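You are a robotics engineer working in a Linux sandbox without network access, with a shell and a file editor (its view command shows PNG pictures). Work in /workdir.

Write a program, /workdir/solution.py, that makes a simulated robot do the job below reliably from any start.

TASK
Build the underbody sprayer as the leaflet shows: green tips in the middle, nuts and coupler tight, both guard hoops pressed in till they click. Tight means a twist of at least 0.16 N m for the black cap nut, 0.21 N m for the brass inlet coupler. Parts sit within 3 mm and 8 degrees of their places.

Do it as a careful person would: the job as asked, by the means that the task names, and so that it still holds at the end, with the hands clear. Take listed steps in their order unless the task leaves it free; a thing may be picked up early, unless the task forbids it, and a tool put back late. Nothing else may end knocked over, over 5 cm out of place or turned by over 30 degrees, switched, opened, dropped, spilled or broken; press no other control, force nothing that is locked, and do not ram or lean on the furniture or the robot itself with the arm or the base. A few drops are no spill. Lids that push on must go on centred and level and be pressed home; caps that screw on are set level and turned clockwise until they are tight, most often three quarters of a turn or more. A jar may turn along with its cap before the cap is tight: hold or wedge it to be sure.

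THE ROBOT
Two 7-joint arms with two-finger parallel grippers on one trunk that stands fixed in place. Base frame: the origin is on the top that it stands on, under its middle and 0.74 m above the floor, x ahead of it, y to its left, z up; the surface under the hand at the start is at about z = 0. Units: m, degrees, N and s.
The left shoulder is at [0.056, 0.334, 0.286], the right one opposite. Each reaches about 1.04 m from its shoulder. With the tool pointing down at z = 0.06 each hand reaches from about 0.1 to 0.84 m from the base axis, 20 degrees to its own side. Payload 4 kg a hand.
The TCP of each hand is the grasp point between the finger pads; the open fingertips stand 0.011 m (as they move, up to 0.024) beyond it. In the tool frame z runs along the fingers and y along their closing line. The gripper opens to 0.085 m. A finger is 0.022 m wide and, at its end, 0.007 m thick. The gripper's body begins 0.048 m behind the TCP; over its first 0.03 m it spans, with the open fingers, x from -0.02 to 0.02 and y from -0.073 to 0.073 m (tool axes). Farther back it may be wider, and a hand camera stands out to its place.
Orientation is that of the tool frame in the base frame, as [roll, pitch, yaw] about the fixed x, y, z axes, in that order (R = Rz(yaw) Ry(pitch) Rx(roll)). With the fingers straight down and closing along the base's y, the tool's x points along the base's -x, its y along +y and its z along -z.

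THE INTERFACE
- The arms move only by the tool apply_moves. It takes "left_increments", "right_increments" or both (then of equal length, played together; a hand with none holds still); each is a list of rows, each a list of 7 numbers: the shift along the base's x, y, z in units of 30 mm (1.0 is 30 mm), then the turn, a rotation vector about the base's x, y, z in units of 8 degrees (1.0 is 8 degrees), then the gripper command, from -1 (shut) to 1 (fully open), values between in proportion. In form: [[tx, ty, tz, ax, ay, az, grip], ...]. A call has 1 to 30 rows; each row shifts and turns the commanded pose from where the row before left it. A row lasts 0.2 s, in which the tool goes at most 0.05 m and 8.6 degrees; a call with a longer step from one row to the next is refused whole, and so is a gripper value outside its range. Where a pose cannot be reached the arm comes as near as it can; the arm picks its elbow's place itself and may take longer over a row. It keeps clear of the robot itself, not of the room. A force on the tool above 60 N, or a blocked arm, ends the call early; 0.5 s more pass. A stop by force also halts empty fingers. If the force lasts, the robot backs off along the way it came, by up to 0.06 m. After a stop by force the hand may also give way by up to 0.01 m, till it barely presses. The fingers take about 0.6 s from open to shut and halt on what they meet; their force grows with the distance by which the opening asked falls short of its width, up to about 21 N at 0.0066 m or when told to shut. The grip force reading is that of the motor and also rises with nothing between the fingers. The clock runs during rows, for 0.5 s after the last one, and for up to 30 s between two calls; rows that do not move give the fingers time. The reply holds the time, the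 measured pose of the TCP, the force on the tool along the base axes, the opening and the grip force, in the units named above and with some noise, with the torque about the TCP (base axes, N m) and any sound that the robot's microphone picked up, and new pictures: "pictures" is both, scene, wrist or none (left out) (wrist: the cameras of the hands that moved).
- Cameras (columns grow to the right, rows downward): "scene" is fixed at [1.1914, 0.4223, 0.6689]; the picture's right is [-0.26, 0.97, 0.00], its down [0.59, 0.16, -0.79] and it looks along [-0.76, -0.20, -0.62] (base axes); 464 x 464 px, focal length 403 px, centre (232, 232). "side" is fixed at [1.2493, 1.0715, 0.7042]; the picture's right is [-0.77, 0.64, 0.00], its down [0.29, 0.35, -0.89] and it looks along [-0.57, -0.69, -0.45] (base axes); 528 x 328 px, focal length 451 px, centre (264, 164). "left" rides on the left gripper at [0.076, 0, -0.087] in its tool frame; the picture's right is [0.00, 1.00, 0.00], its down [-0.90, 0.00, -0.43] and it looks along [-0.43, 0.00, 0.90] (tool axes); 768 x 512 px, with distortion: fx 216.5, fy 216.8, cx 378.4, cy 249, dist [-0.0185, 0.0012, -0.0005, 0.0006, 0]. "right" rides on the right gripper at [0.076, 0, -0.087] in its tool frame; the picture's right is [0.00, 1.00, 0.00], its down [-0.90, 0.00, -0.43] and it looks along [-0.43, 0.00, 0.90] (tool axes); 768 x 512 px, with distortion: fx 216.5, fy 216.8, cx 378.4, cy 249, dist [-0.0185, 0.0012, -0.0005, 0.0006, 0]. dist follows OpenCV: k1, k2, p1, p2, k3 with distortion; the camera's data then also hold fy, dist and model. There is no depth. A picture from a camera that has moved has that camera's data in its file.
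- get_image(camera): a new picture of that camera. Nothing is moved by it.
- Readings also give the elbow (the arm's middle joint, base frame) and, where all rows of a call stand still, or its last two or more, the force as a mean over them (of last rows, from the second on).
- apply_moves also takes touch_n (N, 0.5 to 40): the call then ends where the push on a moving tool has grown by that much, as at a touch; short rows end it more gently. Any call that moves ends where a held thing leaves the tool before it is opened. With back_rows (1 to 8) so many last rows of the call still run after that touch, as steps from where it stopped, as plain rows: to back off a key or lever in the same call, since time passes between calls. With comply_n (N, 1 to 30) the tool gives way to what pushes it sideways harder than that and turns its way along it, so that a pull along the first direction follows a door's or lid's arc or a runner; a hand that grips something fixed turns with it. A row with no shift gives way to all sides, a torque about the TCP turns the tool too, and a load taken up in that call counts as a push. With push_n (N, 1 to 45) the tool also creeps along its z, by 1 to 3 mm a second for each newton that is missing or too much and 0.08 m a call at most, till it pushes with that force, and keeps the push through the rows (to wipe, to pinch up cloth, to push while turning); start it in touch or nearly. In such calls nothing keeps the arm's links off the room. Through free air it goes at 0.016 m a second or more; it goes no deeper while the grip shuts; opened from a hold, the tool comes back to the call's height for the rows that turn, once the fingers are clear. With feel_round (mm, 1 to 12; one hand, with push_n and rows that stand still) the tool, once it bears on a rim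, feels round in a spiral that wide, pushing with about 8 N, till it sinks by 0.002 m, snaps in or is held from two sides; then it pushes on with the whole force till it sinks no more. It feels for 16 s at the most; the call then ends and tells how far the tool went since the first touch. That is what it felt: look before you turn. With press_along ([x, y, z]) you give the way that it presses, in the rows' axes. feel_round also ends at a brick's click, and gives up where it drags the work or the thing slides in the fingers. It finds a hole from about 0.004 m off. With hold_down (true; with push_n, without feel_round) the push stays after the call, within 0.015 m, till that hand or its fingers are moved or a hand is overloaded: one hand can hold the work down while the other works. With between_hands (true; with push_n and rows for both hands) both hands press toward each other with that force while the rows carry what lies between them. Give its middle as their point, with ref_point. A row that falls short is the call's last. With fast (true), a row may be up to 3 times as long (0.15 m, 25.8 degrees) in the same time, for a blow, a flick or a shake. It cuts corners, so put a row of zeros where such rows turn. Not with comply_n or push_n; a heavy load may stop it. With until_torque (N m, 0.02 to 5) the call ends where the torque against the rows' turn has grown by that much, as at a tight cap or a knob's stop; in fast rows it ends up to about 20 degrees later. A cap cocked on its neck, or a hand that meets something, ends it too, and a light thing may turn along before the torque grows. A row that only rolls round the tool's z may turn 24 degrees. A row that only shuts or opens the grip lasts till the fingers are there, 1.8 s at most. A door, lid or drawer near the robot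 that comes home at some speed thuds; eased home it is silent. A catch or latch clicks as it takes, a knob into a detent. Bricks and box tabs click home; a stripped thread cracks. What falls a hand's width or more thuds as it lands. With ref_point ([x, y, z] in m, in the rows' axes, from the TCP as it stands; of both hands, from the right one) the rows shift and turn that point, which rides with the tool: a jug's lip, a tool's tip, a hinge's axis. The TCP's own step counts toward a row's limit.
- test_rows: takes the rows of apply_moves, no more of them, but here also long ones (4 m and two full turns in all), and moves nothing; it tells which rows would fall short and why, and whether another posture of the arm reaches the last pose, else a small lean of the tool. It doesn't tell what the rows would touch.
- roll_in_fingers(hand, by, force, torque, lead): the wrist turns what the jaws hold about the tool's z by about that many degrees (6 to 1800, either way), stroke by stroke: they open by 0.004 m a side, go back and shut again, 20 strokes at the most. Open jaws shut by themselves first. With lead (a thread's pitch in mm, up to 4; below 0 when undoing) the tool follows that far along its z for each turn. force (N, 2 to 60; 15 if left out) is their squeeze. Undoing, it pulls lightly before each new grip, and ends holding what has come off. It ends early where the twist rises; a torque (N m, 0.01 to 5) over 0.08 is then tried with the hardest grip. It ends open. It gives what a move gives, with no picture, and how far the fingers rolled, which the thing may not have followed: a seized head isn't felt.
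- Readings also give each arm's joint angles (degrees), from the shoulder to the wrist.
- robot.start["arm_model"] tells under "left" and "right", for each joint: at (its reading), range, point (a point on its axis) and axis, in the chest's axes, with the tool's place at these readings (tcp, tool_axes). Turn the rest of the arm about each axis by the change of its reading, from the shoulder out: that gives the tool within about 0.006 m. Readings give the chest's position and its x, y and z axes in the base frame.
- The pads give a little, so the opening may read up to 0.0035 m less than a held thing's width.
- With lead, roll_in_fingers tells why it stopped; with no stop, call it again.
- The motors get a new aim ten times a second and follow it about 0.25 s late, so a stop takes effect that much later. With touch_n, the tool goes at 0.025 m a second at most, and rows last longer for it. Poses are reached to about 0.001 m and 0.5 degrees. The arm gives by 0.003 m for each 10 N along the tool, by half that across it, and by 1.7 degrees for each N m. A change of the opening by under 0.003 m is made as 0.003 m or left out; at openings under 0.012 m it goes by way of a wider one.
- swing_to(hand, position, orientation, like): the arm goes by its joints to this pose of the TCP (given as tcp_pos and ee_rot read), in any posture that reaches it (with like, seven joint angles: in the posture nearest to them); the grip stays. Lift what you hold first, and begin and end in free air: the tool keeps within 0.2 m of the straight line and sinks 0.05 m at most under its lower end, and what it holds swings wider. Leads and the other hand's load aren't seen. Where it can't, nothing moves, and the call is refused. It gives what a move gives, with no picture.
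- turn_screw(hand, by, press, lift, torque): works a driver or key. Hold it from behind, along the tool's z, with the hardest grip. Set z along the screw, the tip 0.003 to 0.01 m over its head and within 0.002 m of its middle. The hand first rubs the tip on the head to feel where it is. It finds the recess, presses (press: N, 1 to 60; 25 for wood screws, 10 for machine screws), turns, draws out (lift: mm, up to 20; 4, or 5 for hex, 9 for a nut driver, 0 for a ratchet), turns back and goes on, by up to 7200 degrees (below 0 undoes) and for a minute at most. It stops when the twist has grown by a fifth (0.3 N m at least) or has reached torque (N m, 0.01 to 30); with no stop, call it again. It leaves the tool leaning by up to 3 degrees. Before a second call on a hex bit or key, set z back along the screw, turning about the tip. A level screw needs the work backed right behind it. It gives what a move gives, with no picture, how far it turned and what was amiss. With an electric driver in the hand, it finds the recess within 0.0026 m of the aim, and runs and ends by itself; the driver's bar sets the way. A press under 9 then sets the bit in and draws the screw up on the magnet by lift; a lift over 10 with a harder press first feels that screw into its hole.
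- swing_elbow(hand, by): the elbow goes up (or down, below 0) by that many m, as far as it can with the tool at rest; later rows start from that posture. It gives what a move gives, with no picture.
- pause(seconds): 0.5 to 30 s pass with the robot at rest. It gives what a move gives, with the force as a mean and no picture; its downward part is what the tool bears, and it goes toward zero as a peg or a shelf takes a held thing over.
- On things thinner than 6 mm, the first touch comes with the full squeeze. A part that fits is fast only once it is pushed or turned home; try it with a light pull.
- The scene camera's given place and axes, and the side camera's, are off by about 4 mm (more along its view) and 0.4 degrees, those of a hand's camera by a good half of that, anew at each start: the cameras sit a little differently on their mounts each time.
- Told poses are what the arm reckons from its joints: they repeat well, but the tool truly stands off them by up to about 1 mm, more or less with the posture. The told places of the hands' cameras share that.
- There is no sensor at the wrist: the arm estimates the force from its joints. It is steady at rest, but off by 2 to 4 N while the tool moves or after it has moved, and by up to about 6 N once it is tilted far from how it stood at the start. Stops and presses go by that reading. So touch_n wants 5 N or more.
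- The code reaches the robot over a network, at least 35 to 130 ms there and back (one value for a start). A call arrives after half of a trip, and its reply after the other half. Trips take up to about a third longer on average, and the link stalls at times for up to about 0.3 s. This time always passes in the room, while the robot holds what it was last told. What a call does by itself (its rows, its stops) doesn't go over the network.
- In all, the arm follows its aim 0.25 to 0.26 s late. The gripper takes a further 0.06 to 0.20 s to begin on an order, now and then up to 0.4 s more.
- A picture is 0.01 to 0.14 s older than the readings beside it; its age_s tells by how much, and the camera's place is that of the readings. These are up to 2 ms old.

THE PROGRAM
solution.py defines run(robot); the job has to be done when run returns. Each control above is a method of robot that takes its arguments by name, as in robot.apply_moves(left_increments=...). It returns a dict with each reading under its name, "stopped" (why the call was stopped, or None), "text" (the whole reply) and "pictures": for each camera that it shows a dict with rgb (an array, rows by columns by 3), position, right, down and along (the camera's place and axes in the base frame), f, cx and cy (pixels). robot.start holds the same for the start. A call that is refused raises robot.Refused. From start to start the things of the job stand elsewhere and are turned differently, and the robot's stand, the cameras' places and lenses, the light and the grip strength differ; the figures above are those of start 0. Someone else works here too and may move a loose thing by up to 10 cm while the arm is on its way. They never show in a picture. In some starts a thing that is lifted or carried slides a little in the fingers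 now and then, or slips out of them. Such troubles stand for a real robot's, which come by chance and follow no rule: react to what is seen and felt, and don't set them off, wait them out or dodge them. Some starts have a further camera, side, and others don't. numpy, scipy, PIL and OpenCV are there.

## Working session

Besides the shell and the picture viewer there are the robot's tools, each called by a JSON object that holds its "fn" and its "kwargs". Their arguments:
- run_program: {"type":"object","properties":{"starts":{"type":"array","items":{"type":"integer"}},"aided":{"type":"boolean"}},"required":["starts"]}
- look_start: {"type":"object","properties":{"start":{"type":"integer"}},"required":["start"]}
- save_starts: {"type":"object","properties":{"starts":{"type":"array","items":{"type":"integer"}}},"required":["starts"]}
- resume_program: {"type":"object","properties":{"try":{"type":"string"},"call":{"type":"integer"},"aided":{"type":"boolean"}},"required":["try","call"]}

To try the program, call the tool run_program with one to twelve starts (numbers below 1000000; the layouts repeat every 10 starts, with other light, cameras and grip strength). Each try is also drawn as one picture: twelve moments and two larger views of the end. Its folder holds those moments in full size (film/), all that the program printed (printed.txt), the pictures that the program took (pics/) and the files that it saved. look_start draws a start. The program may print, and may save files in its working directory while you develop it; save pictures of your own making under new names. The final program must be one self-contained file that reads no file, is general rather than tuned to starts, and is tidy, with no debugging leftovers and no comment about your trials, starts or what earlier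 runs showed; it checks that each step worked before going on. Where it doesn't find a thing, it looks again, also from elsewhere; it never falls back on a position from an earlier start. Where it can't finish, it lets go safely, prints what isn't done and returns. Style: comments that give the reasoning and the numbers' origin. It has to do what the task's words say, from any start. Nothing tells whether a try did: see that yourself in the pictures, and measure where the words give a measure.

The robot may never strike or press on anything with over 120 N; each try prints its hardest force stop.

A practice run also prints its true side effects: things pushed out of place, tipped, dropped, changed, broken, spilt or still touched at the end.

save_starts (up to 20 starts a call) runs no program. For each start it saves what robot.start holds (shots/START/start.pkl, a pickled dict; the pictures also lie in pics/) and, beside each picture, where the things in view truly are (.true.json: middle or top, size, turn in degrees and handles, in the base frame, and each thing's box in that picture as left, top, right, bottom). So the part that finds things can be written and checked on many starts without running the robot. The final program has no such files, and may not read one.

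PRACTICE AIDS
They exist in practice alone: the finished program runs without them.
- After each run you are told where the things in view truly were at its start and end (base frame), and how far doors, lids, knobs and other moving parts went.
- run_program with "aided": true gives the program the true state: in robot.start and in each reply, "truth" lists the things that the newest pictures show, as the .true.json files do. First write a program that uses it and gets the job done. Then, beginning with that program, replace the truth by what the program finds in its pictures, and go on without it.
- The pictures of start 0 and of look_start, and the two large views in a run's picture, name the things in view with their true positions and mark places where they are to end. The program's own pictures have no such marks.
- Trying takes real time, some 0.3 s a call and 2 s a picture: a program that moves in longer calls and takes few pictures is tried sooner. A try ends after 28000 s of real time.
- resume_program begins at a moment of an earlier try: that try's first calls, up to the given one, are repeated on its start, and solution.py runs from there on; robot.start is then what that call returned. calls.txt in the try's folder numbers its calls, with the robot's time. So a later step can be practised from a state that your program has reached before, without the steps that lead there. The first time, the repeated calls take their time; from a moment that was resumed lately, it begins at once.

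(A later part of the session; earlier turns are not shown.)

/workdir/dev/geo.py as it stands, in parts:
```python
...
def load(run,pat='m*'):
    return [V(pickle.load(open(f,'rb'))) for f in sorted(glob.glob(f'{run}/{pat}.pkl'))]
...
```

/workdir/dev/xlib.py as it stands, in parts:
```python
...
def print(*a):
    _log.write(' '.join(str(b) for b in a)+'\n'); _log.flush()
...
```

View /workdir/v/a.png

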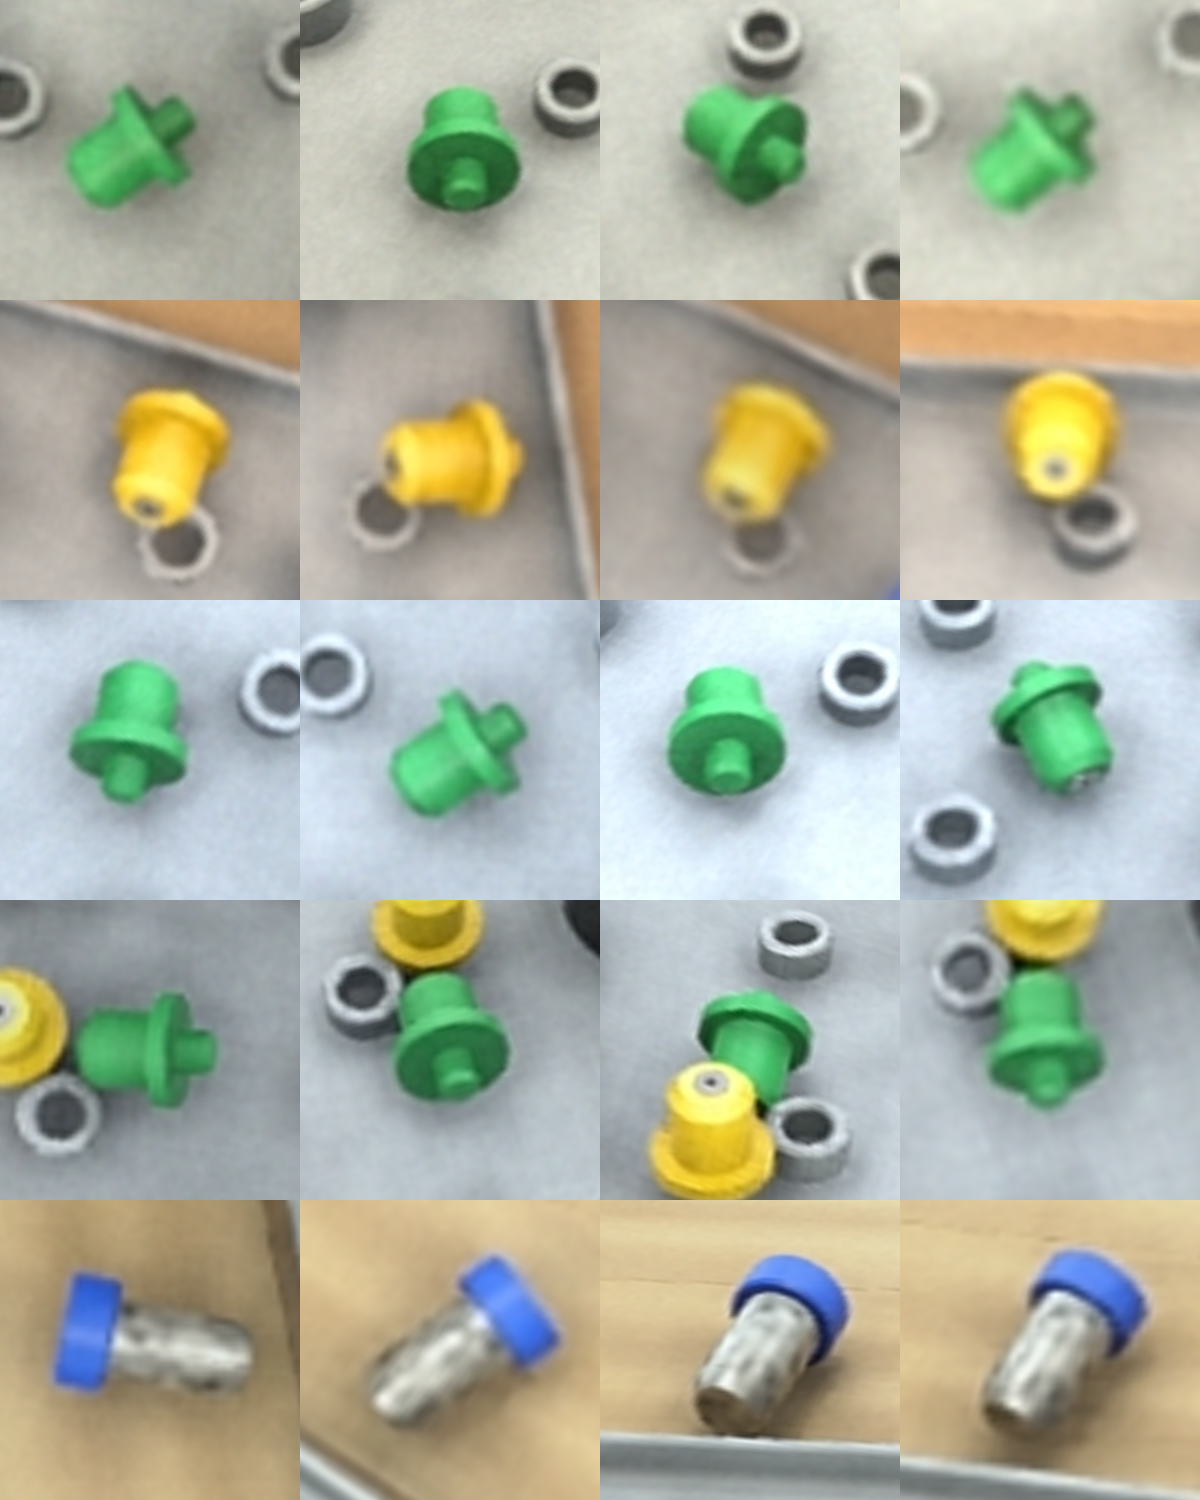

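View /workdir/v/b.png

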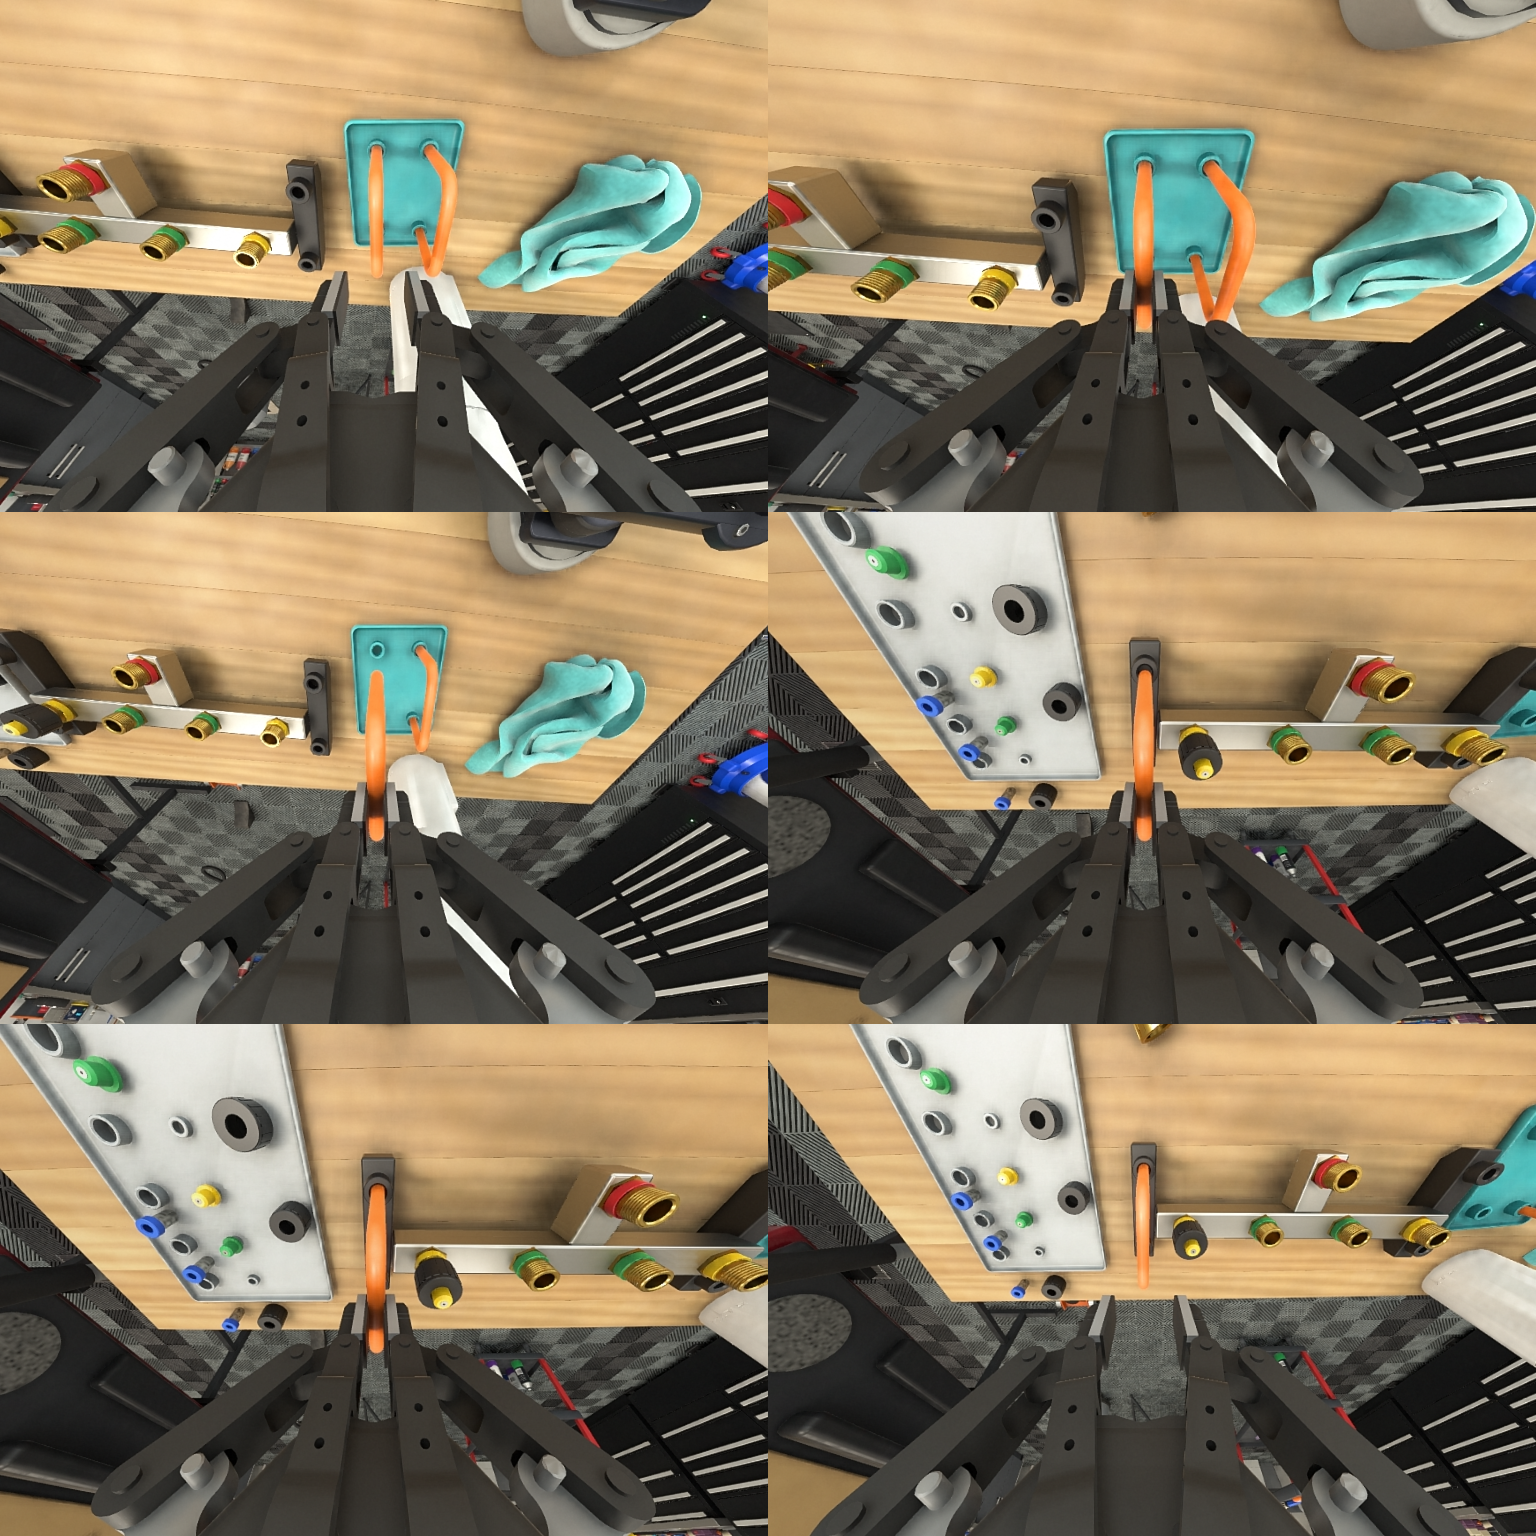

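```bash
cd /workdir; python3 - <<'E'
import pickle
d=pickle.load(open('shots/1/start.pkl','rb'))
print(d.keys())
for k,v in d['arm_model']['left'].items(): print(k,v)
print(d['arm_model']['right']['range'], d['arm_model']['right']['point'])
print(d['text'][:1500])
print({k:(v if k!='rgb' else v.shape) for k,v in d['pictures']['left'].items()})
E
cat dev/e4.py; cut -c1-210 runs/005_start0/printed.txt | head -75
```

```text
dict_keys(['stopped', 'text', 'time_s', 'left_tcp_pos', 'left_ee_rot', 'left_ft_force', 'left_moment', 'left_grip_width', 'left_gripper_force', 'left_joint angles', 'left_elbow', 'right_tcp_pos', 'right_ee_rot', 'right_ft_force', 'right_moment', 'right_grip_width', 'right_gripper_force', 'right_joint angles', 'right_elbow', 'chest position', 'chest axes', 'pictures', 'arm_model'])
at [124.24, -28.71, 79.27, 98.66, 28.22, 87.43, 132.2]
range [[-175.0, 175.0], [-126.0, 126.0], [-175.0, 175.0], [2.0, 145.0], [-175.0, 175.0], [-117.0, 117.0], [-175.0, 175.0]]
point [[0.06, 0.33, -0.1283], [0.0644, 0.327, 0.0], [0.1266, 0.4069, 0.1845], [0.1794, 0.4866, 0.3721], [0.3152, 0.3285, 0.366], [0.3862, 0.2501, 0.3613], [0.3863, 0.2498, 0.1939]]
axis [[0.0, 0.0, -1.0], [0.8267, -0.5627, 0.0], [0.2703, 0.3971, 0.877], [0.6388, 0.6076, -0.472], [0.6714, -0.7398, -0.0437], [0.7405, 0.672, 0.0004], [0.001, -0.0006, -1.0]]
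slides [False, False, False, False, False, False, False]
tcp [0.3864, 0.2498, 0.0518]
tool_axes [[-1.0, -0.0004, -0.001], [-0.0004, 1.0, -0.0006], [0.001, -0.0006, -1.0]]
[[-175.0, 175.0], [-126.0, 126.0], [-175.0, 175.0], [2.0, 145.0], [-175.0, 175.0], [-117.0, 117.0], [-175.0, 175.0]] [[0.06, -0.33, -0.1283], [0.0638, -0.3338, 0.0], [0.1154, -0.2921, 0.1998], [0.158, -0.2412, 0.3995], [0.3011, -0.0898, 0.389], [0.3759, -0.0151, 0.3837], [0.3759, -0.0149, 0.2163]]
time_s: 0.0
left_tcp_pos: [0.3866, 0.25, 0.3376]
left_ee_rot: [-180.0, 0.1, -180.0]
left_ft_force: [0.0, 0.0, 0.0]
left_moment: [0.0, 0.0, 0.0]
left_grip_width: 0.0851
left_gripper_force: 0.1
left_joint angles: [124.2, -28.7, 79.3, 98.7, 28.2, 87.4, 132.2]
left_elbow: [0.1792, 0.487, 0.6578]
right_tcp_pos: [0.3759, -0.0151, 0.36]
right_ee_rot: [-180.0, 0.0, -180.0]
right_ft_force: [0.0, 0.0, 0.0]
right_moment: [0.0, 0.0, 0.0]
right_grip_width: 0.0851
right_gripper_force: 0.1
right_joint angles: [44.5, 18.3, -0.4, 74.6, 0.1, 87.1, 135.1]
right_elbow: [0.158, -0.2411, 0.6848]
chest position: [-0.0001, -0.0, 0.2857]
chest axes: [[1.0, 0.0, 0.0], [0.0, 1.0, 0.0], [0.0, 0.0, 1.0]]
{'position': array([0.3111, 0.2499, 0.4241]), 'right': array([5.0e-04, 1.0e+00, 1.1e-03]), 'down': array([ 9.027e-01, -9.000e-04,  4.305e-01]), 'along': array([ 4.305e-01,  8.000e-04, -9.027e-01]), 'f': 216.5, 'cx': 378.4, 'cy': 249.0, 'fy': 216.8, 'dist': array([-0.0185,  0.0012, -0.0005,  0.0006,  0.    ]), 'model': 'radial', 'age_s': 0.04, 'rgb': (512, 768, 3)}
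def G(w): return w/0.085*2-1
def run(robot):
    x=X(robot); t0=time.time()
    th={}
    for t in robot.start['truth']: th[(t['name'],tuple(t['centre']))]=t
    th=list(th.values())
    d=[[0,0,(0.40-x.pos(h)[2])/4/.03,0,0,0,1] for h in ('left','right')]
    x.last=robot.apply_moves(left_increments=[[float(a) for a in d[0]]]*4,right_increments=[[float(a) for a in d[1]]]*4); x.show('up'); x.show('up','right')
    swing(x,'right',[20,-5,0,95,0,90,135])
    swing(x,'left',[20,2,0,110,0,68,-20])
    k=0
    def look(p,R,**kw):
        nonlocal k
        x.go(p,R,**kw); x.snap('m%02d'%k); k+=1
    look([.30,.2,.27],tool(0,0))
    bar=[t for t in th if t['name']=='spray bar'][0]; b=np.array(bar['centre'])
    look([b[0],b[1]+.02,.2],tool(-75,0)); look([b[0],b[1]+.02,.2],tool(0,15)); look([b[0],b[1]+.02,.2],tool(75,0))
    tx=np.median([t['centre'][0] for t in th if 'tip' in t['name']])
    look([tx-.04,.24,.17],tool(0,15)); look([tx-.04,.06,.17],tool(0,15))
    parts=[t for t in th if t['name'] not in('spray bar','orange guard hoop')]
    sel=[t for t in parts if t['tilt']>10]+[[t for t in parts if n in t['name']][0] for n in ('red','nut','yellow')]
    sel.sort(key=lambda t:t['centre'][1])
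    for t in sel:
        c=np.array(t['centre']); R=tool(-10,22 if c[0]>.7 else 8); p=np.array([c[0],c[1],.06])-R[:,2]*.024
        look(p,R,g=G(.05))
    x.go([.5,.2,.2],tool(0,0),g=1)
    print('wall',time.time()-t0)
pause t 1.1 p [0.4381, 0.322, 0.2634] r [180.0, 0.1, -179.9] F [0.0, 0.1, 0.0] M [-0.01, 0.01, 0.0] w 0.0852 gf 0.1 J [-48.4, 27.9, -72.3, 99.6, 27.8, 73.1, 149.6] STOP None
pause t 2.3 p [0.4382, 0.322, 0.2634] r [180.0, 0.1, -179.9] F [0.1, 0.0, 0.0] M [0.0, 0.0, 0.0] w 0.0852 gf 0.1 J [-48.4, 27.9, -72.3, 99.6, 27.8, 73.1, 149.6] STOP None
pause t 3.4 p [0.4382, 0.322, 0.2634] r [180.0, 0.1, -179.9] F [0.0, 0.0, 0.1] M [0.0, 0.0, 0.01] w 0.0852 gf 0.3 J [-48.4, 27.9, -72.3, 99.6, 27.8, 73.1, 149.6] STOP None
pause t 4.5 p [0.4382, 0.322, 0.2634] r [180.0, 0.1, -179.9] F [0.0, 0.0, 0.0] M [0.01, 0.0, 0.0] w 0.0852 gf 0.1 J [-48.4, 27.9, -72.3, 99.6, 27.8, 73.1, 149.6] STOP None
go t 5.8 p [0.3738, -0.0386, 0.4206] r [179.9, 0.1, 180.0] F [-1.4, 0.7, -1.6] M [-0.04, -0.17, -0.19] w 0.0852 gf 0.1 J [37.2, 16.3, -8.2, 66.5, 2.3, 97.2, 135.3] STOP None
     > right joints allow a turn about the tool's z of: [350.0, -40.0]
swing t 7.9 p [0.3202, -0.234, 0.3953] r [179.8, -0.1, 155.2] F [0.2, 1.6, 0.0] M [-0.28, 0.01, -0.16] w 0.0852 gf 0.0 J [21.2, -5.1, 1.3, 95.1, -0.1, 89.9, 135.2] STOP None
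go t 8.7 p [0.4502, 0.3299, 0.3002] r [-179.9, 0.2, -179.9] F [0.4, 0.5, 1.7] M [-0.11, 0.0, -0.06] w 0.0852 gf 0.1 J [-48.8, 27.5, -73.1, 92.7, 26.6, 79.7, 152.5] STOP None
     > left joints allow a turn about the tool's z of: [60.0, -350.0]
swing t 17.1 p [0.5331, 0.3288, 0.2496] r [179.8, -0.1, -0.3] F [-0.7, -0.8, 2.3] M [0.17, -0.02, -0.06] w 0.0852 gf 0.1 J [-1.3, 25.0, -1.8, 85.1, 0.6, 69.8, -0.2] STOP None
go t 18.6 p [0.6653, 0.3317, 0.1402] r [-179.9, 0.2, 0.1] F [-0.6, 1.4, 1.4] M [-0.1, -0.06, 0.07] w 0.0343 gf 0.1 J [-0.5, 48.3, -0.7, 63.3, 0.7, 68.6, -0.3] STOP None
     > left joints allow a turn about the tool's z of: [200.0, -200.0]
go t 19.6 p [0.6652, 0.3318, 0.0668] r [-179.9, 0.0, 0.1] F [-0.8, 0.3, 3.4] M [0.03, -0.08, 0.0] w 0.0348 gf 0.1 J [-0.5, 53.0, -0.6, 68.1, 0.7, 58.9, -0.3] STOP None
     > left joints allow a turn about the tool's z of: [210.0, -210.0]
go t 21.2 p [0.6642, 0.3328, 0.0454] r [-179.9, 0.0, 0.1] F [0.4, 1.5, 0.7] M [-0.06, 0.11, 0.07] w 0.0343 gf 0.1 J [-0.6, 54.6, -0.6, 69.1, 0.7, 56.3, -0.2] STOP None
     > left joints allow a turn about the tool's z of: [210.0, -210.0]
shut t 22.6 p [0.6644, 0.3328, 0.0456] r [-179.9, 0.0, 0.1] F [0.4, 1.5, 0.9] M [-0.06, 0.11, 0.08] w 0.0185 gf 20.7 J [-0.6, 54.6, -0.6, 69.1, 0.7, 56.3, -0.2] STOP None
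     > left joints allow a turn about the tool's z of: [210.0, -210.0]
go t 23.8 p [0.6643, 0.3328, 0.0456] r [-179.9, 0.0, 0.1] F [0.4, 1.4, 0.8] M [-0.06, 0.1, 0.07] w 0.0185 gf 20.8 J [-0.6, 54.6, -0.6, 69.1, 0.7, 56.3, -0.2] STOP None
     > left joints allow a turn about the tool's z of: [210.0, -210.0]
go t 26.2 p [0.6656, 0.3318, 0.1456] r [-179.9, 0.0, 0.1] F [0.6, 0.8, 1.8] M [-0.1, 0.11, 0.06] w 0.0185 gf 20.4 J [-0.5, 47.9, -0.6, 63.0, 0.6, 69.1, -0.2] STOP None
     > left joints allow a turn about the tool's z of: [200.0, -200.0]
go t 28.4 p [0.5208, 0.2195, 0.1344] r [-179.9, 0.0, 0.1] F [0.7, 0.5, 2.4] M [-0.03, 0.19, 0.05] w 0.0185 gf 21.3 J [12.6, 32.9, -1.3, 95.5, 1.0, 51.6, -14.3] STOP None
     > left joints allow a turn about the tool's z of: [240.0, -210.0]
go t 30.0 p [0.5233, 0.2185, 0.1256] r [-179.9, 0.0, 0.1] F [-0.2, 0.3, 2.5] M [0.02, -0.04, 0.06] w 0.0185 gf 21.6 J [12.6, 33.9, -1.2, 95.6, 1.0, 50.6, -14.4] STOP None
     > left joints allow a turn about the tool's z of: [240.0, -210.0]
go t 32.5 p [0.5225, 0.2196, 0.1045] r [-179.9, 0.0, 0.1] F [-0.2, 0.0, 1.8] M [0.05, -0.02, 0.01] w 0.0185 gf 20.7 J [12.6, 35.7, -1.2, 97.2, 1.1, 47.2, -14.4] STOP None
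     > left joints allow a turn about the tool's z of: [240.0, -210.0]
go t 34.3 p [0.5225, 0.2196, 0.1046] r [-179.9, 0.0, 0.1] F [-0.1, -0.1, 1.8] M [0.06, -0.03, 0.02] w 0.0305 gf 0.0 J [12.6, 35.7, -1.2, 97.2, 1.1, 47.2, -14.4] STOP None
     > left joints allow a turn about the tool's z of: [240.0, -210.0]
go t 35.5 p [0.5212, 0.2191, 0.1676] r [-179.9, 0.0, 0.1] F [0.1, 1.0, -0.6] M [-0.05, 0.0, -0.01] w 0.0305 gf 0.0 J [12.6, 30.2, -1.3, 93.0, 0.9, 56.7, -14.3] STOP None
     > left joints allow a turn about the tool's z of: [240.0, -220.0]
go t 37.6 p [0.723, 0.274, 0.1405] r [-180.0, 0.2, 0.1] F [-1.0, 1.8, 1.5] M [-0.34, -0.04, -0.01] w 0.0276 gf 0.0 J [4.7, 58.2, 0.0, 42.4, 0.0, 79.6, -4.8] STOP None
     > left joints allow a turn about the tool's z of: [190.0, -180.0]
go t 38.9 p [0.7219, 0.2743, 0.0584] r [-179.9, 0.0, 0.1] F [-0.6, 0.5, 1.4] M [-0.05, -0.05, 0.03] w 0.0276 gf 0.0 J [4.8, 62.1, 0.1, 49.4, 0.1, 68.6, -4.9] STOP None
     > left joints allow a turn about the tool's z of: [200.0, -190.0]
go t 40.3 p [0.7217, 0.2741, 0.039] r [-179.9, 0.0, 0.1] F [-0.7, -0.1, 2.2] M [-0.06, -0.06, 0.02] w 0.0276 gf 0.0 J [4.8, 63.4, 0.1, 50.3, 0.0, 66.4, -4.9] STOP None
     > left joints allow a turn about the tool's z of: [200.0, -190.0]
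shut t 41.7 p [0.7218, 0.2741, 0.0392] r [-179.9, 0.0, 0.1] F [-0.6, -0.2, 2.3] M [-0.06, -0.05, 0.03] w 0.0127 gf 20.8 J [4.8, 63.4, 0.1, 50.3, 0.0, 66.4, -4.9] STOP None
     > left joints allow a turn about the tool's z of: [200.0, -190.0]
go t 42.9 p [0.7218, 0.2741, 0.0392] r [-179.9, 0.0, 0.1] F [-0.6, -0.1, 2.4] M [-0.06, -0.04, 0.02] w 0.0127 gf 21.2 J [4.8, 63.4, 0.1, 50.3, 0.0, 66.4, -4.9] STOP None
     > left joints allow a turn about the tool's z of: [200.0, -190.0]
go t 45.1 p [0.7224, 0.2738, 0.1388] r [-179.9, 0.0, 0.1] F [1.5, -0.6, 0.6] M [0.07, 0.25, -0.01] w 0.0127 gf 21.0 J [4.8, 57.9, 0.1, 43.3, 0.0, 78.8, -4.8] STOP None
     > left joints allow a turn about the tool's z of: [190.0, -180.0]
go t 47.6 p [0.522, 0.2193, 0.1296] r [-179.9, 0.0, 0.1] F [0.3, 0.9, 1.6] M [-0.09, 0.05, 0.02] w 0.0127 gf 21.2 J [12.9, 33.4, -0.8, 95.7, 0.7, 50.9, -14.0] STOP None
     > left joints allow a turn about the tool's z of: [240.0, -210.0]
go t 49.2 p [0.5224, 0.2191, 0.1207] r [-179.9, 0.0, 0.1] F [1.3, -0.4, 0.6] M [0.11, 0.18, 0.13] w 0.0127 gf 20.1 J [12.9, 34.2, -0.7, 96.2, 0.7, 49.6, -14.1] STOP None
     > left joints allow a turn about the tool's z of: [240.0, -210.0]
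go t 51.3 p [0.5228, 0.219, 0.114] r [-179.9, 0.0, 0.1] F [2.4, 0.6, 1.8] M [-0.15, 0.32, -0.03] w 0.0127 gf 20.4 J [12.9, 34.8, -0.7, 96.5, 0.7, 48.7, -14.1] STOP stopped in row 7 (left hand): the force on the
     > left joints allow a turn about the tool's z of: [240.0, -210.0]
     > stopped in row 7 (left hand): the force on the tool changed by as much as was asked; the commanded pose now lies on the row's line, as far along as the tool got
go t 53.1 p [0.5229, 0.2189, 0.1139] r [-179.9, 0.0, 0.1] F [2.5, 0.6, 1.2] M [-0.16, 0.31, -0.03] w 0.03 gf 0.1 J [12.9, 34.8, -0.7, 96.5, 0.7, 48.7, -14.1] STOP None
     > left joints allow a turn about the tool's z of: [240.0, -210.0]
go t 54.4 p [0.5217, 0.2188, 0.1781] r [-179.9, -0.1, 0.1] F [0.8, 0.3, 1.4] M [-0.03, 0.09, -0.05] w 0.0295 gf 0.1 J [12.9, 29.4, -0.8, 92.2, 0.6, 58.3, -14.0] STOP None
     > left joints allow a turn about the tool's z of: [240.0, -220.0]
go t 56.7 p [0.6664, 0.2743, 0.1405] r [-179.9, 0.0, 0.1] F [-0.8, 2.0, 3.0] M [-0.26, -0.09, -0.03] w 0.0475 gf 0.0 J [5.3, 48.7, 0.2, 62.5, 0.0, 68.8, -5.2] STOP None
     > left joints allow a turn about the tool's z of: [210.0, -190.0]
go t 58.0 p [0.6664, 0.2741, 0.0545] r [-179.9, 0.0, 0.1] F [0.4, -0.7, 2.1] M [0.2, 0.07, -0.08] w 0.048 gf 0.0 J [5.3, 54.5, 0.2, 67.5, -0.1, 58.1, -5.3] STOP None
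     > left joints allow a turn about the tool's z of: [210.0, -200.0]
go t 60.4 p [0.666, 0.2734, 0.033] r [-179.9, 0.0, 0.1] F [0.0, 1.4, 1.4] M [-0.21, 0.0, 0.01] w 0.0475 gf 0.1 J [5.3, 56.1, 0.2, 68.3, -0.1, 55.6, -5.3] STOP None
     > left joints allow a turn about the tool's z of: [210.0, -200.0]
shut t 62.3 p [0.6659, 0.2734, 0.0328] r [-179.9, 0.0, 0.1] F [0.3, 0.9, 1.7] M [-0.12, 0.05, 0.02] w 0.0319 gf 20.7 J [5.3, 56.1, 0.2, 68.3, -0.1, 55.5, -5.3] STOP None
     > left joints allow a turn about the tool's z of: [210.0, -200.0]
go t 63.5 p [0.6659, 0.2734, 0.0328] r [-179.9, 0.0, 0.1] F [0.3, 0.9, 1.7] M [-0.13, 0.05, 0.02] w 0.0319 gf 20.0 J [5.3, 56.1, 0.2, 68.3, -0.1, 55.5, -5.3] STOP None
     > left joints allow a turn about the tool's z of: [210.0, -200.0]
go t 65.9 p [0.6663, 0.2747, 0.1344] r [-179.9, 0.0, 0.1] F [1.4, -1.2, 1.6] M [0.22, 0.17, -0.02] w 0.0319 gf 20.5 J [5.2, 49.0, 0.2, 63.1, 0.0, 68.0, -5.2] STOP None
     > left joints allow a turn about the tool's z of: [210.0, -200.0]
go t 68.0 p [0.522, 0.2193, 0.1403] r [-179.9, 0.0, 0.1] F [1.0, 0.0, 1.7] M [0.02, 0.1, -0.07] w 0.0319 gf 20.6 J [13.1, 32.4, -0.4, 95.0, 0.4, 52.6, -13.8] STOP None
     > left joints allow a turn about the tool's z of: [240.0, -220.0]
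go t 69.6 p [0.5225, 0.2193, 0.1319] r [-179.9, 0.0, 0.1] F [0.0, 0.2, 1.4] M [-0.08, 0.05, 0.11] w 0.0319 gf 20.6 J [13.1, 33.2, -0.4, 95.5, 0.4, 51.3, -13.8] STOP None
     > left joints allow a turn about the tool's z of: [240.0, -210.0]
go t 72.7 p [0.5228, 0.2193, 0.1052] r [-179.9, 0.0, 0.1] F [0.3, 1.2, 0.7] M [-0.13, 0.03, -0.02] w 0.0319 gf 20.4 J [13.2, 35.6, -0.3, 97.2, 0.4, 47.2, -13.8] STOP stopped in row 11 (left hand): the force on 
     > left joints allow a turn about the tool's z of: [240.0, -210.0]
     > stopped in row 11 (left hand): the force on the tool changed by as much as was asked; the commanded pose now lies on the row's line, as far along as the tool got
rows t 77.4 p [0.5224, 0.2193, 0.1026] r [-179.9, -0.1, -89.9] F [-1.4, 1.8, 4.0] M [-0.19, 0.01, 0.1] w 0.0319 gf 20.4 J [-2.7, 38.6, -24.9, 96.8, 20.4, 48.9, 59.0] STOP None
```

```bash
cd /workdir; cut -c1-230 runs/007_start0/log.txt | head -60; cat runs/006_start20/solution.py | tail -42
```

```text
roll 0.2 t 174.4 p [0.5227, 0.2186, 0.0933] r [-179.8, 0.2, -110.7] F [-0.9, 1.1, 0.9] M [-0.18, -0.1, 0.0] w 0.0475 gf 0.0 J [-0.9, 39.0, -22.5, 97.5, 19.5, 47.2, 80.3] STOP the twist at the wrist rose to the torque asked for
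     > fingers rolled: 684.0
     > strokes: 6
     > stopped: the twist at the wrist rose to the torque asked for
roll 0.2 t 186.4 p [0.5228, 0.2182, 0.0935] r [179.9, 0.3, -110.7] F [0.2, 0.8, 1.9] M [-0.14, 0.09, 0.03] w 0.0475 gf 0.0 J [-0.8, 39.2, -22.5, 97.1, 19.6, 47.7, 80.2] STOP the twist at the wrist rose to the torque asked for
     > fingers rolled: 0.0
     > strokes: 2
     > stopped: the twist at the wrist rose to the torque asked for
roll 0.3 t 198.4 p [0.523, 0.2186, 0.0935] r [179.8, 0.4, -111.0] F [-1.0, 1.3, 1.9] M [-0.18, -0.24, 0.07] w 0.0475 gf 0.0 J [-0.9, 39.3, -22.7, 97.0, 19.8, 47.9, 80.3] STOP the twist at the wrist rose to the torque asked for
     > fingers rolled: 0.0
     > strokes: 2
     > stopped: the twist at the wrist rose to the torque asked for
roll 0.5 t 228.0 p [0.5228, 0.2182, 0.0944] r [-180.0, 0.3, -58.6] F [-0.3, 0.0, 0.1] M [-0.01, -0.08, -0.07] w 0.0473 gf 0.0 J [6.8, 37.4, -10.4, 97.1, 9.0, 46.5, 37.2] STOP the twist at the wrist rose to the torque asked for
     > fingers rolled: 116.0
     > strokes: 4
     > stopped: the twist at the wrist rose to the torque asked for
shut t 229.5 p [0.5228, 0.2182, 0.0944] r [-180.0, 0.3, -58.6] F [-0.4, 0.0, 0.2] M [-0.02, -0.09, -0.07] w 0.0319 gf 20.8 J [6.8, 37.4, -10.4, 97.1, 9.0, 46.5, 37.2] STOP None
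     > left joints allow a turn about the tool's z of: [180.0, -270.0]
twist t 230.7 p [0.5228, 0.2182, 0.0944] r [-180.0, 0.3, -60.1] F [0.6, -0.1, 0.7] M [-0.06, 0.12, 0.3] w 0.0319 gf 21.0 J [6.5, 37.5, -10.8, 97.1, 9.4, 46.5, 38.4] STOP None
     > left joints allow a turn about the tool's z of: [180.0, -270.0]
twist t 231.9 p [0.5228, 0.2182, 0.0944] r [-179.9, 0.3, -62.2] F [1.1, 0.5, 1.0] M [-0.02, 0.14, 0.38] w 0.0319 gf 20.1 J [6.2, 37.5, -11.4, 97.2, 9.9, 46.4, 40.0] STOP None
     > left joints allow a turn about the tool's z of: [180.0, -280.0]
twist t 233.0 p [0.5228, 0.2181, 0.0944] r [-179.9, 0.2, -64.1] F [-0.6, 1.2, 1.6] M [-0.22, -0.11, 0.36] w 0.0319 gf 20.8 J [5.9, 37.5, -11.9, 97.2, 10.4, 46.4, 41.5] STOP None
     > left joints allow a turn about the tool's z of: [180.0, -280.0]
twist t 234.2 p [0.5228, 0.2182, 0.0944] r [-179.9, 0.2, -66.1] F [0.7, 1.4, 0.6] M [-0.2, 0.24, 0.33] w 0.0319 gf 21.1 J [5.4, 37.6, -12.5, 97.3, 10.8, 46.4, 43.2] STOP None
     > left joints allow a turn about the tool's z of: [170.0, -280.0]
twist t 235.4 p [0.5228, 0.2184, 0.0944] r [-179.8, 0.2, -68.2] F [-0.4, 1.8, 0.4] M [-0.25, 0.02, 0.23] w 0.0319 gf 20.7 J [5.1, 37.6, -13.1, 97.3, 11.3, 46.4, 44.9] STOP None
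     > left joints allow a turn about the tool's z of: [170.0, -280.0]
twist t 236.6 p [0.5228, 0.2182, 0.0945] r [-179.9, 0.1, -70.3] F [-0.5, 1.0, 1.3] M [-0.12, -0.03, 0.14] w 0.0317 gf 20.7 J [4.6, 37.7, -13.7, 97.3, 11.7, 46.5, 46.6] STOP None
     > left joints allow a turn about the tool's z of: [170.0, -280.0]
twist t 237.7 p [0.5229, 0.2183, 0.0945] r [-179.9, 0.1, -72.1] F [0.0, 1.8, 0.9] M [-0.22, -0.02, 0.25] w 0.0317 gf 20.7 J [4.3, 37.8, -14.2, 97.2, 12.1, 46.6, 48.1] STOP None
     > left joints allow a turn about the tool's z of: [170.0, -290.0]
twist t 238.9 p [0.5229, 0.2182, 0.0945] r [-179.9, 0.1, -74.4] F [-0.7, 1.1, 1.2] M [-0.13, -0.17, 0.21] w 0.0312 gf 20.9 J [3.9, 37.8, -14.8, 97.3, 12.7, 46.6, 49.8] STOP None
     > left joints allow a turn about the tool's z of: [170.0, -290.0]
go t 240.3 p [0.5229, 0.2182, 0.0944] r [-179.9, 0.1, -74.4] F [-0.8, 1.2, 1.0] M [-0.14, -0.15, 0.09] w 0.0449 gf 0.1 J [3.9, 37.8, -14.8, 97.3, 12.7, 46.5, 49.9] STOP None
     > left joints allow a turn about the tool's z of: [170.0, -290.0]
go t 241.6 p [0.5228, 0.2183, 0.1948] r [-179.8, 0.1, -74.4] F [-0.6, 0.0, 1.1] M [0.03, -0.04, -0.07] w 0.0449 gf 0.1 J [2.3, 29.7, -17.2, 89.9, 9.8, 61.7, 52.4] STOP None
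     > left joints allow a turn about the tool's z of: [170.0, -290.0]
go t 243.8 p [0.2996, 0.2007, 0.2201] r [-179.9, 12.1, -85.3] F [1.1, -0.3, 1.5] M [0.07, 0.1, 0.11] w 0.0348 gf 0.1 J [17.0, 8.8, -24.0, 116.9, 13.4, 64.4, 37.5] STOP None
     > left joints allow a turn about the tool's z of: [210.0, -220.0]
go t 245.8 p [0.1373, 0.1738, 0.1628] r [-180.0, 12.1, -85.3] F [0.5, -0.2, 0.1] M [0.13, 0.01, -0.06] w 0.0348 gf 0.1 J [35.3, 6.7, -36.5, 134.4, 8.5, 52.4, 7.4] STOP None
     > left joints allow a turn about the tool's z of: [270.0, -180.0]
go t 247.4 p [0.1376, 0.1735, 0.1122] r [179.9, 12.2, -85.3] F [-1.3, 0.2, 2.8] M [-0.08, -0.19, -0.05] w 0.0348 gf 0.0 J [40.8, 16.4, -33.7, 139.3, 17.4, 40.5, -3.7] STOP None
     > left joints allow a turn about the tool's z of: [270.0, -260.0]
go t 248.2 p [0.1376, 0.1735, 0.1124] r [179.9, 12.1, -85.3] F [-1.2, 0.2, 2.7] M [-0.07, -0.16, -0.05] w 0.0348 gf 0.1 J [40.7, 16.3, -33.8, 139.3, 17.4, 40.4, -3.7] STOP None
     > left joints allow a turn about the tool's z of: [270.0, -260.0]
shut t 249.4 p [0.1376, 0.1734, 0.1125] r [179.9, 12.1, -85.3] F [-1.2, 0.2, 2.8] M [-0.08, -0.17, -0.04] w 0.0101 gf 20.7 J [40.8, 16.3, -33.8, 139.3, 17.4, 40.4, -3.7] STOP None
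     > left joints allow a turn about the tool's z of: [270.0, -260.0]
go t 251.1 p [0.1368, 0.1738, 0.1429] r [179.9, 12.1, -85.2] F [-0.1, 0.3, 0.4] M [-0.11, -0.09, -0.06] w 0.0101 gf 20.9 J [37.0, 10.3, -36.2, 136.5, 11.5, 47.7, 3.2] STOP None
     > left joints allow a turn about the tool's z of: [270.0, -190.0]
go t 252.0 p [0.1368, 0.1731, 0.2224] r [179.9, 12.0, -85.3] F [0.2, 1.1, 0.7] M [-0.06, -0.04, 0.02] w 0.0101 gf 20.8 J [31.4, -2.4, -35.8, 127.1, 2.5, 66.4, 17.0] STOP None
     > left joints allow a turn about the tool's z of: [160.0, -190.0]
go t 255.2 p [0.5688, 0.2034, 0.2226] r [179.6, 12.2, -90.7] F [-1.3, 0.9, 0.6] M [-0.09, -0.2, 0.05] w 0.0101 gf 21.0 J [11.3, 37.3, -17.0, 72.3, 21.6, 78.2, 59.5] STOP None
     > left joints allow a turn about the tool's z of: [130.0, -290.0]
go t 256.2 p [0.5673, 0.2026, 0.162] r [179.8, 12.2, -90.7] F [0.9, 0.5, 1.1] M [-0.12, 0.15, 0.0] w 0.0101 gf 20.3 J [11.6, 40.4, -16.2, 78.4, 23.0, 69.3, 56.6] STOP None
     > left joints allow a turn about the tool's z of: [140.0, -290.0]
go t 257.4 p [0.5684, 0.2035, 0.1561] r [179.8, 12.1, -90.6] F [0.5, 0.6, 2.4] M [-0.08, -0.05, 0.12] w 0.0101 gf 21.0 J [11.5, 40.9, -16.1, 78.7, 23.1, 68.5, 56.5] STOP None
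     > left joints allow a turn about the tool's z of: [140.0, -290.0]
press t 258.8 p [0.5686, 0.2034, 0.1528] r [179.8, 12.1, -90.6] F [0.7, 0.0, 1.2] M [0.01, -0.01, 0.07] w 0.0101 gf 20.7 J [11.5, 41.1, -16.0, 78.9, 23.2, 68.1, 56.3] STOP None
     > left joints allow a turn about the tool's z of: [140.0, -290.0]
        a=np.array(a);p=np.array(p)
        pts.append(R@p+t+chest)
        Ri=Rot.from_rotvec(a/np.linalg.norm(a)*(qq-q0),degrees=True).as_matrix()
        t=t+R@(p-Ri@p); R=R@Ri
    return R@np.array(model['tcp'])+t+chest, R@np.array(model['tool_axes']).T, np.array(pts)
def eul(R): return [float(a) for a in Rot.from_matrix(R).as_euler('xyz',degrees=True)]
def swing(x,h,q):
    p,R,_=fk(x.r.start['arm_model'][h],q)
    x.last=x.r.swing_to(hand=h,position=[float(a) for a in p],orientation=eul(R),like=[float(a) for a in q]); x.show('swing',h)
def tool(yaw,tilt=0):
    # yaw: azimuth of tool x (camera side); tilt>0: fingers lean toward camera side
    return Rz(yaw)@Ry(-tilt)@Rx(180)
def park(x):
    p=x.pos('right'); x.go([p[0],p[1],0.42],h='right')
    swing(x,'right',[20,-5,0,95,0,90,135])
def G(w): return w/0.085*2-1
def run(robot):
    x=X(robot); t0=time.time()
    th={}
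    for t in robot.start['truth']: th[(t['name'],tuple(t['centre']))]=t
    th=list(th.values())
    d=[[0,0,(0.40-x.pos(h)[2])/4/.03,0,0,0,1] for h in ('left','right')]
    x.last=robot.apply_moves(left_increments=[[float(a) for a in d[0]]]*4,right_increments=[[float(a) for a in d[1]]]*4); x.show('up'); x.show('up','right')
    swing(x,'right',[20,-5,0,95,0,90,135])
    swing(x,'left',[20,2,0,110,0,68,-20])
    k=0
    def look(p,R,**kw):
        nonlocal k
        x.go(p,R,**kw); x.snap('m%02d'%k); k+=1
    look([.30,.2,.27],tool(0,0))
    bar=[t for t in th if t['name']=='spray bar'][0]; b=np.array(bar['centre'])
    look([b[0],b[1]+.02,.2],tool(-75,0)); look([b[0],b[1]+.02,.2],tool(0,15)); look([b[0],b[1]+.02,.2],tool(75,0))
    tx=np.median([t['centre'][0] for t in th if 'tip' in t['name']])
    look([tx-.04,.24,.17],tool(0,15)); look([tx-.04,.06,.17],tool(0,15))
    parts=[t for t in th if t['name'] not in('spray bar','orange guard hoop')]
    sel=[t for t in parts if t['tilt']>10]+[[t for t in parts if n in t['name']][0] for n in ('red','nut','yellow')]
    sel.sort(key=lambda t:t['centre'][1])
    for t in sel:
        c=np.array(t['centre']); R=tool(-10,22 if c[0]>.7 else 8); p=np.array([c[0],c[1],.06])-R[:,2]*.024
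        look(p,R,g=G(.05))
    x.go([.5,.2,.2],tool(0,0),g=1)
    print('wall',time.time()-t0)
```

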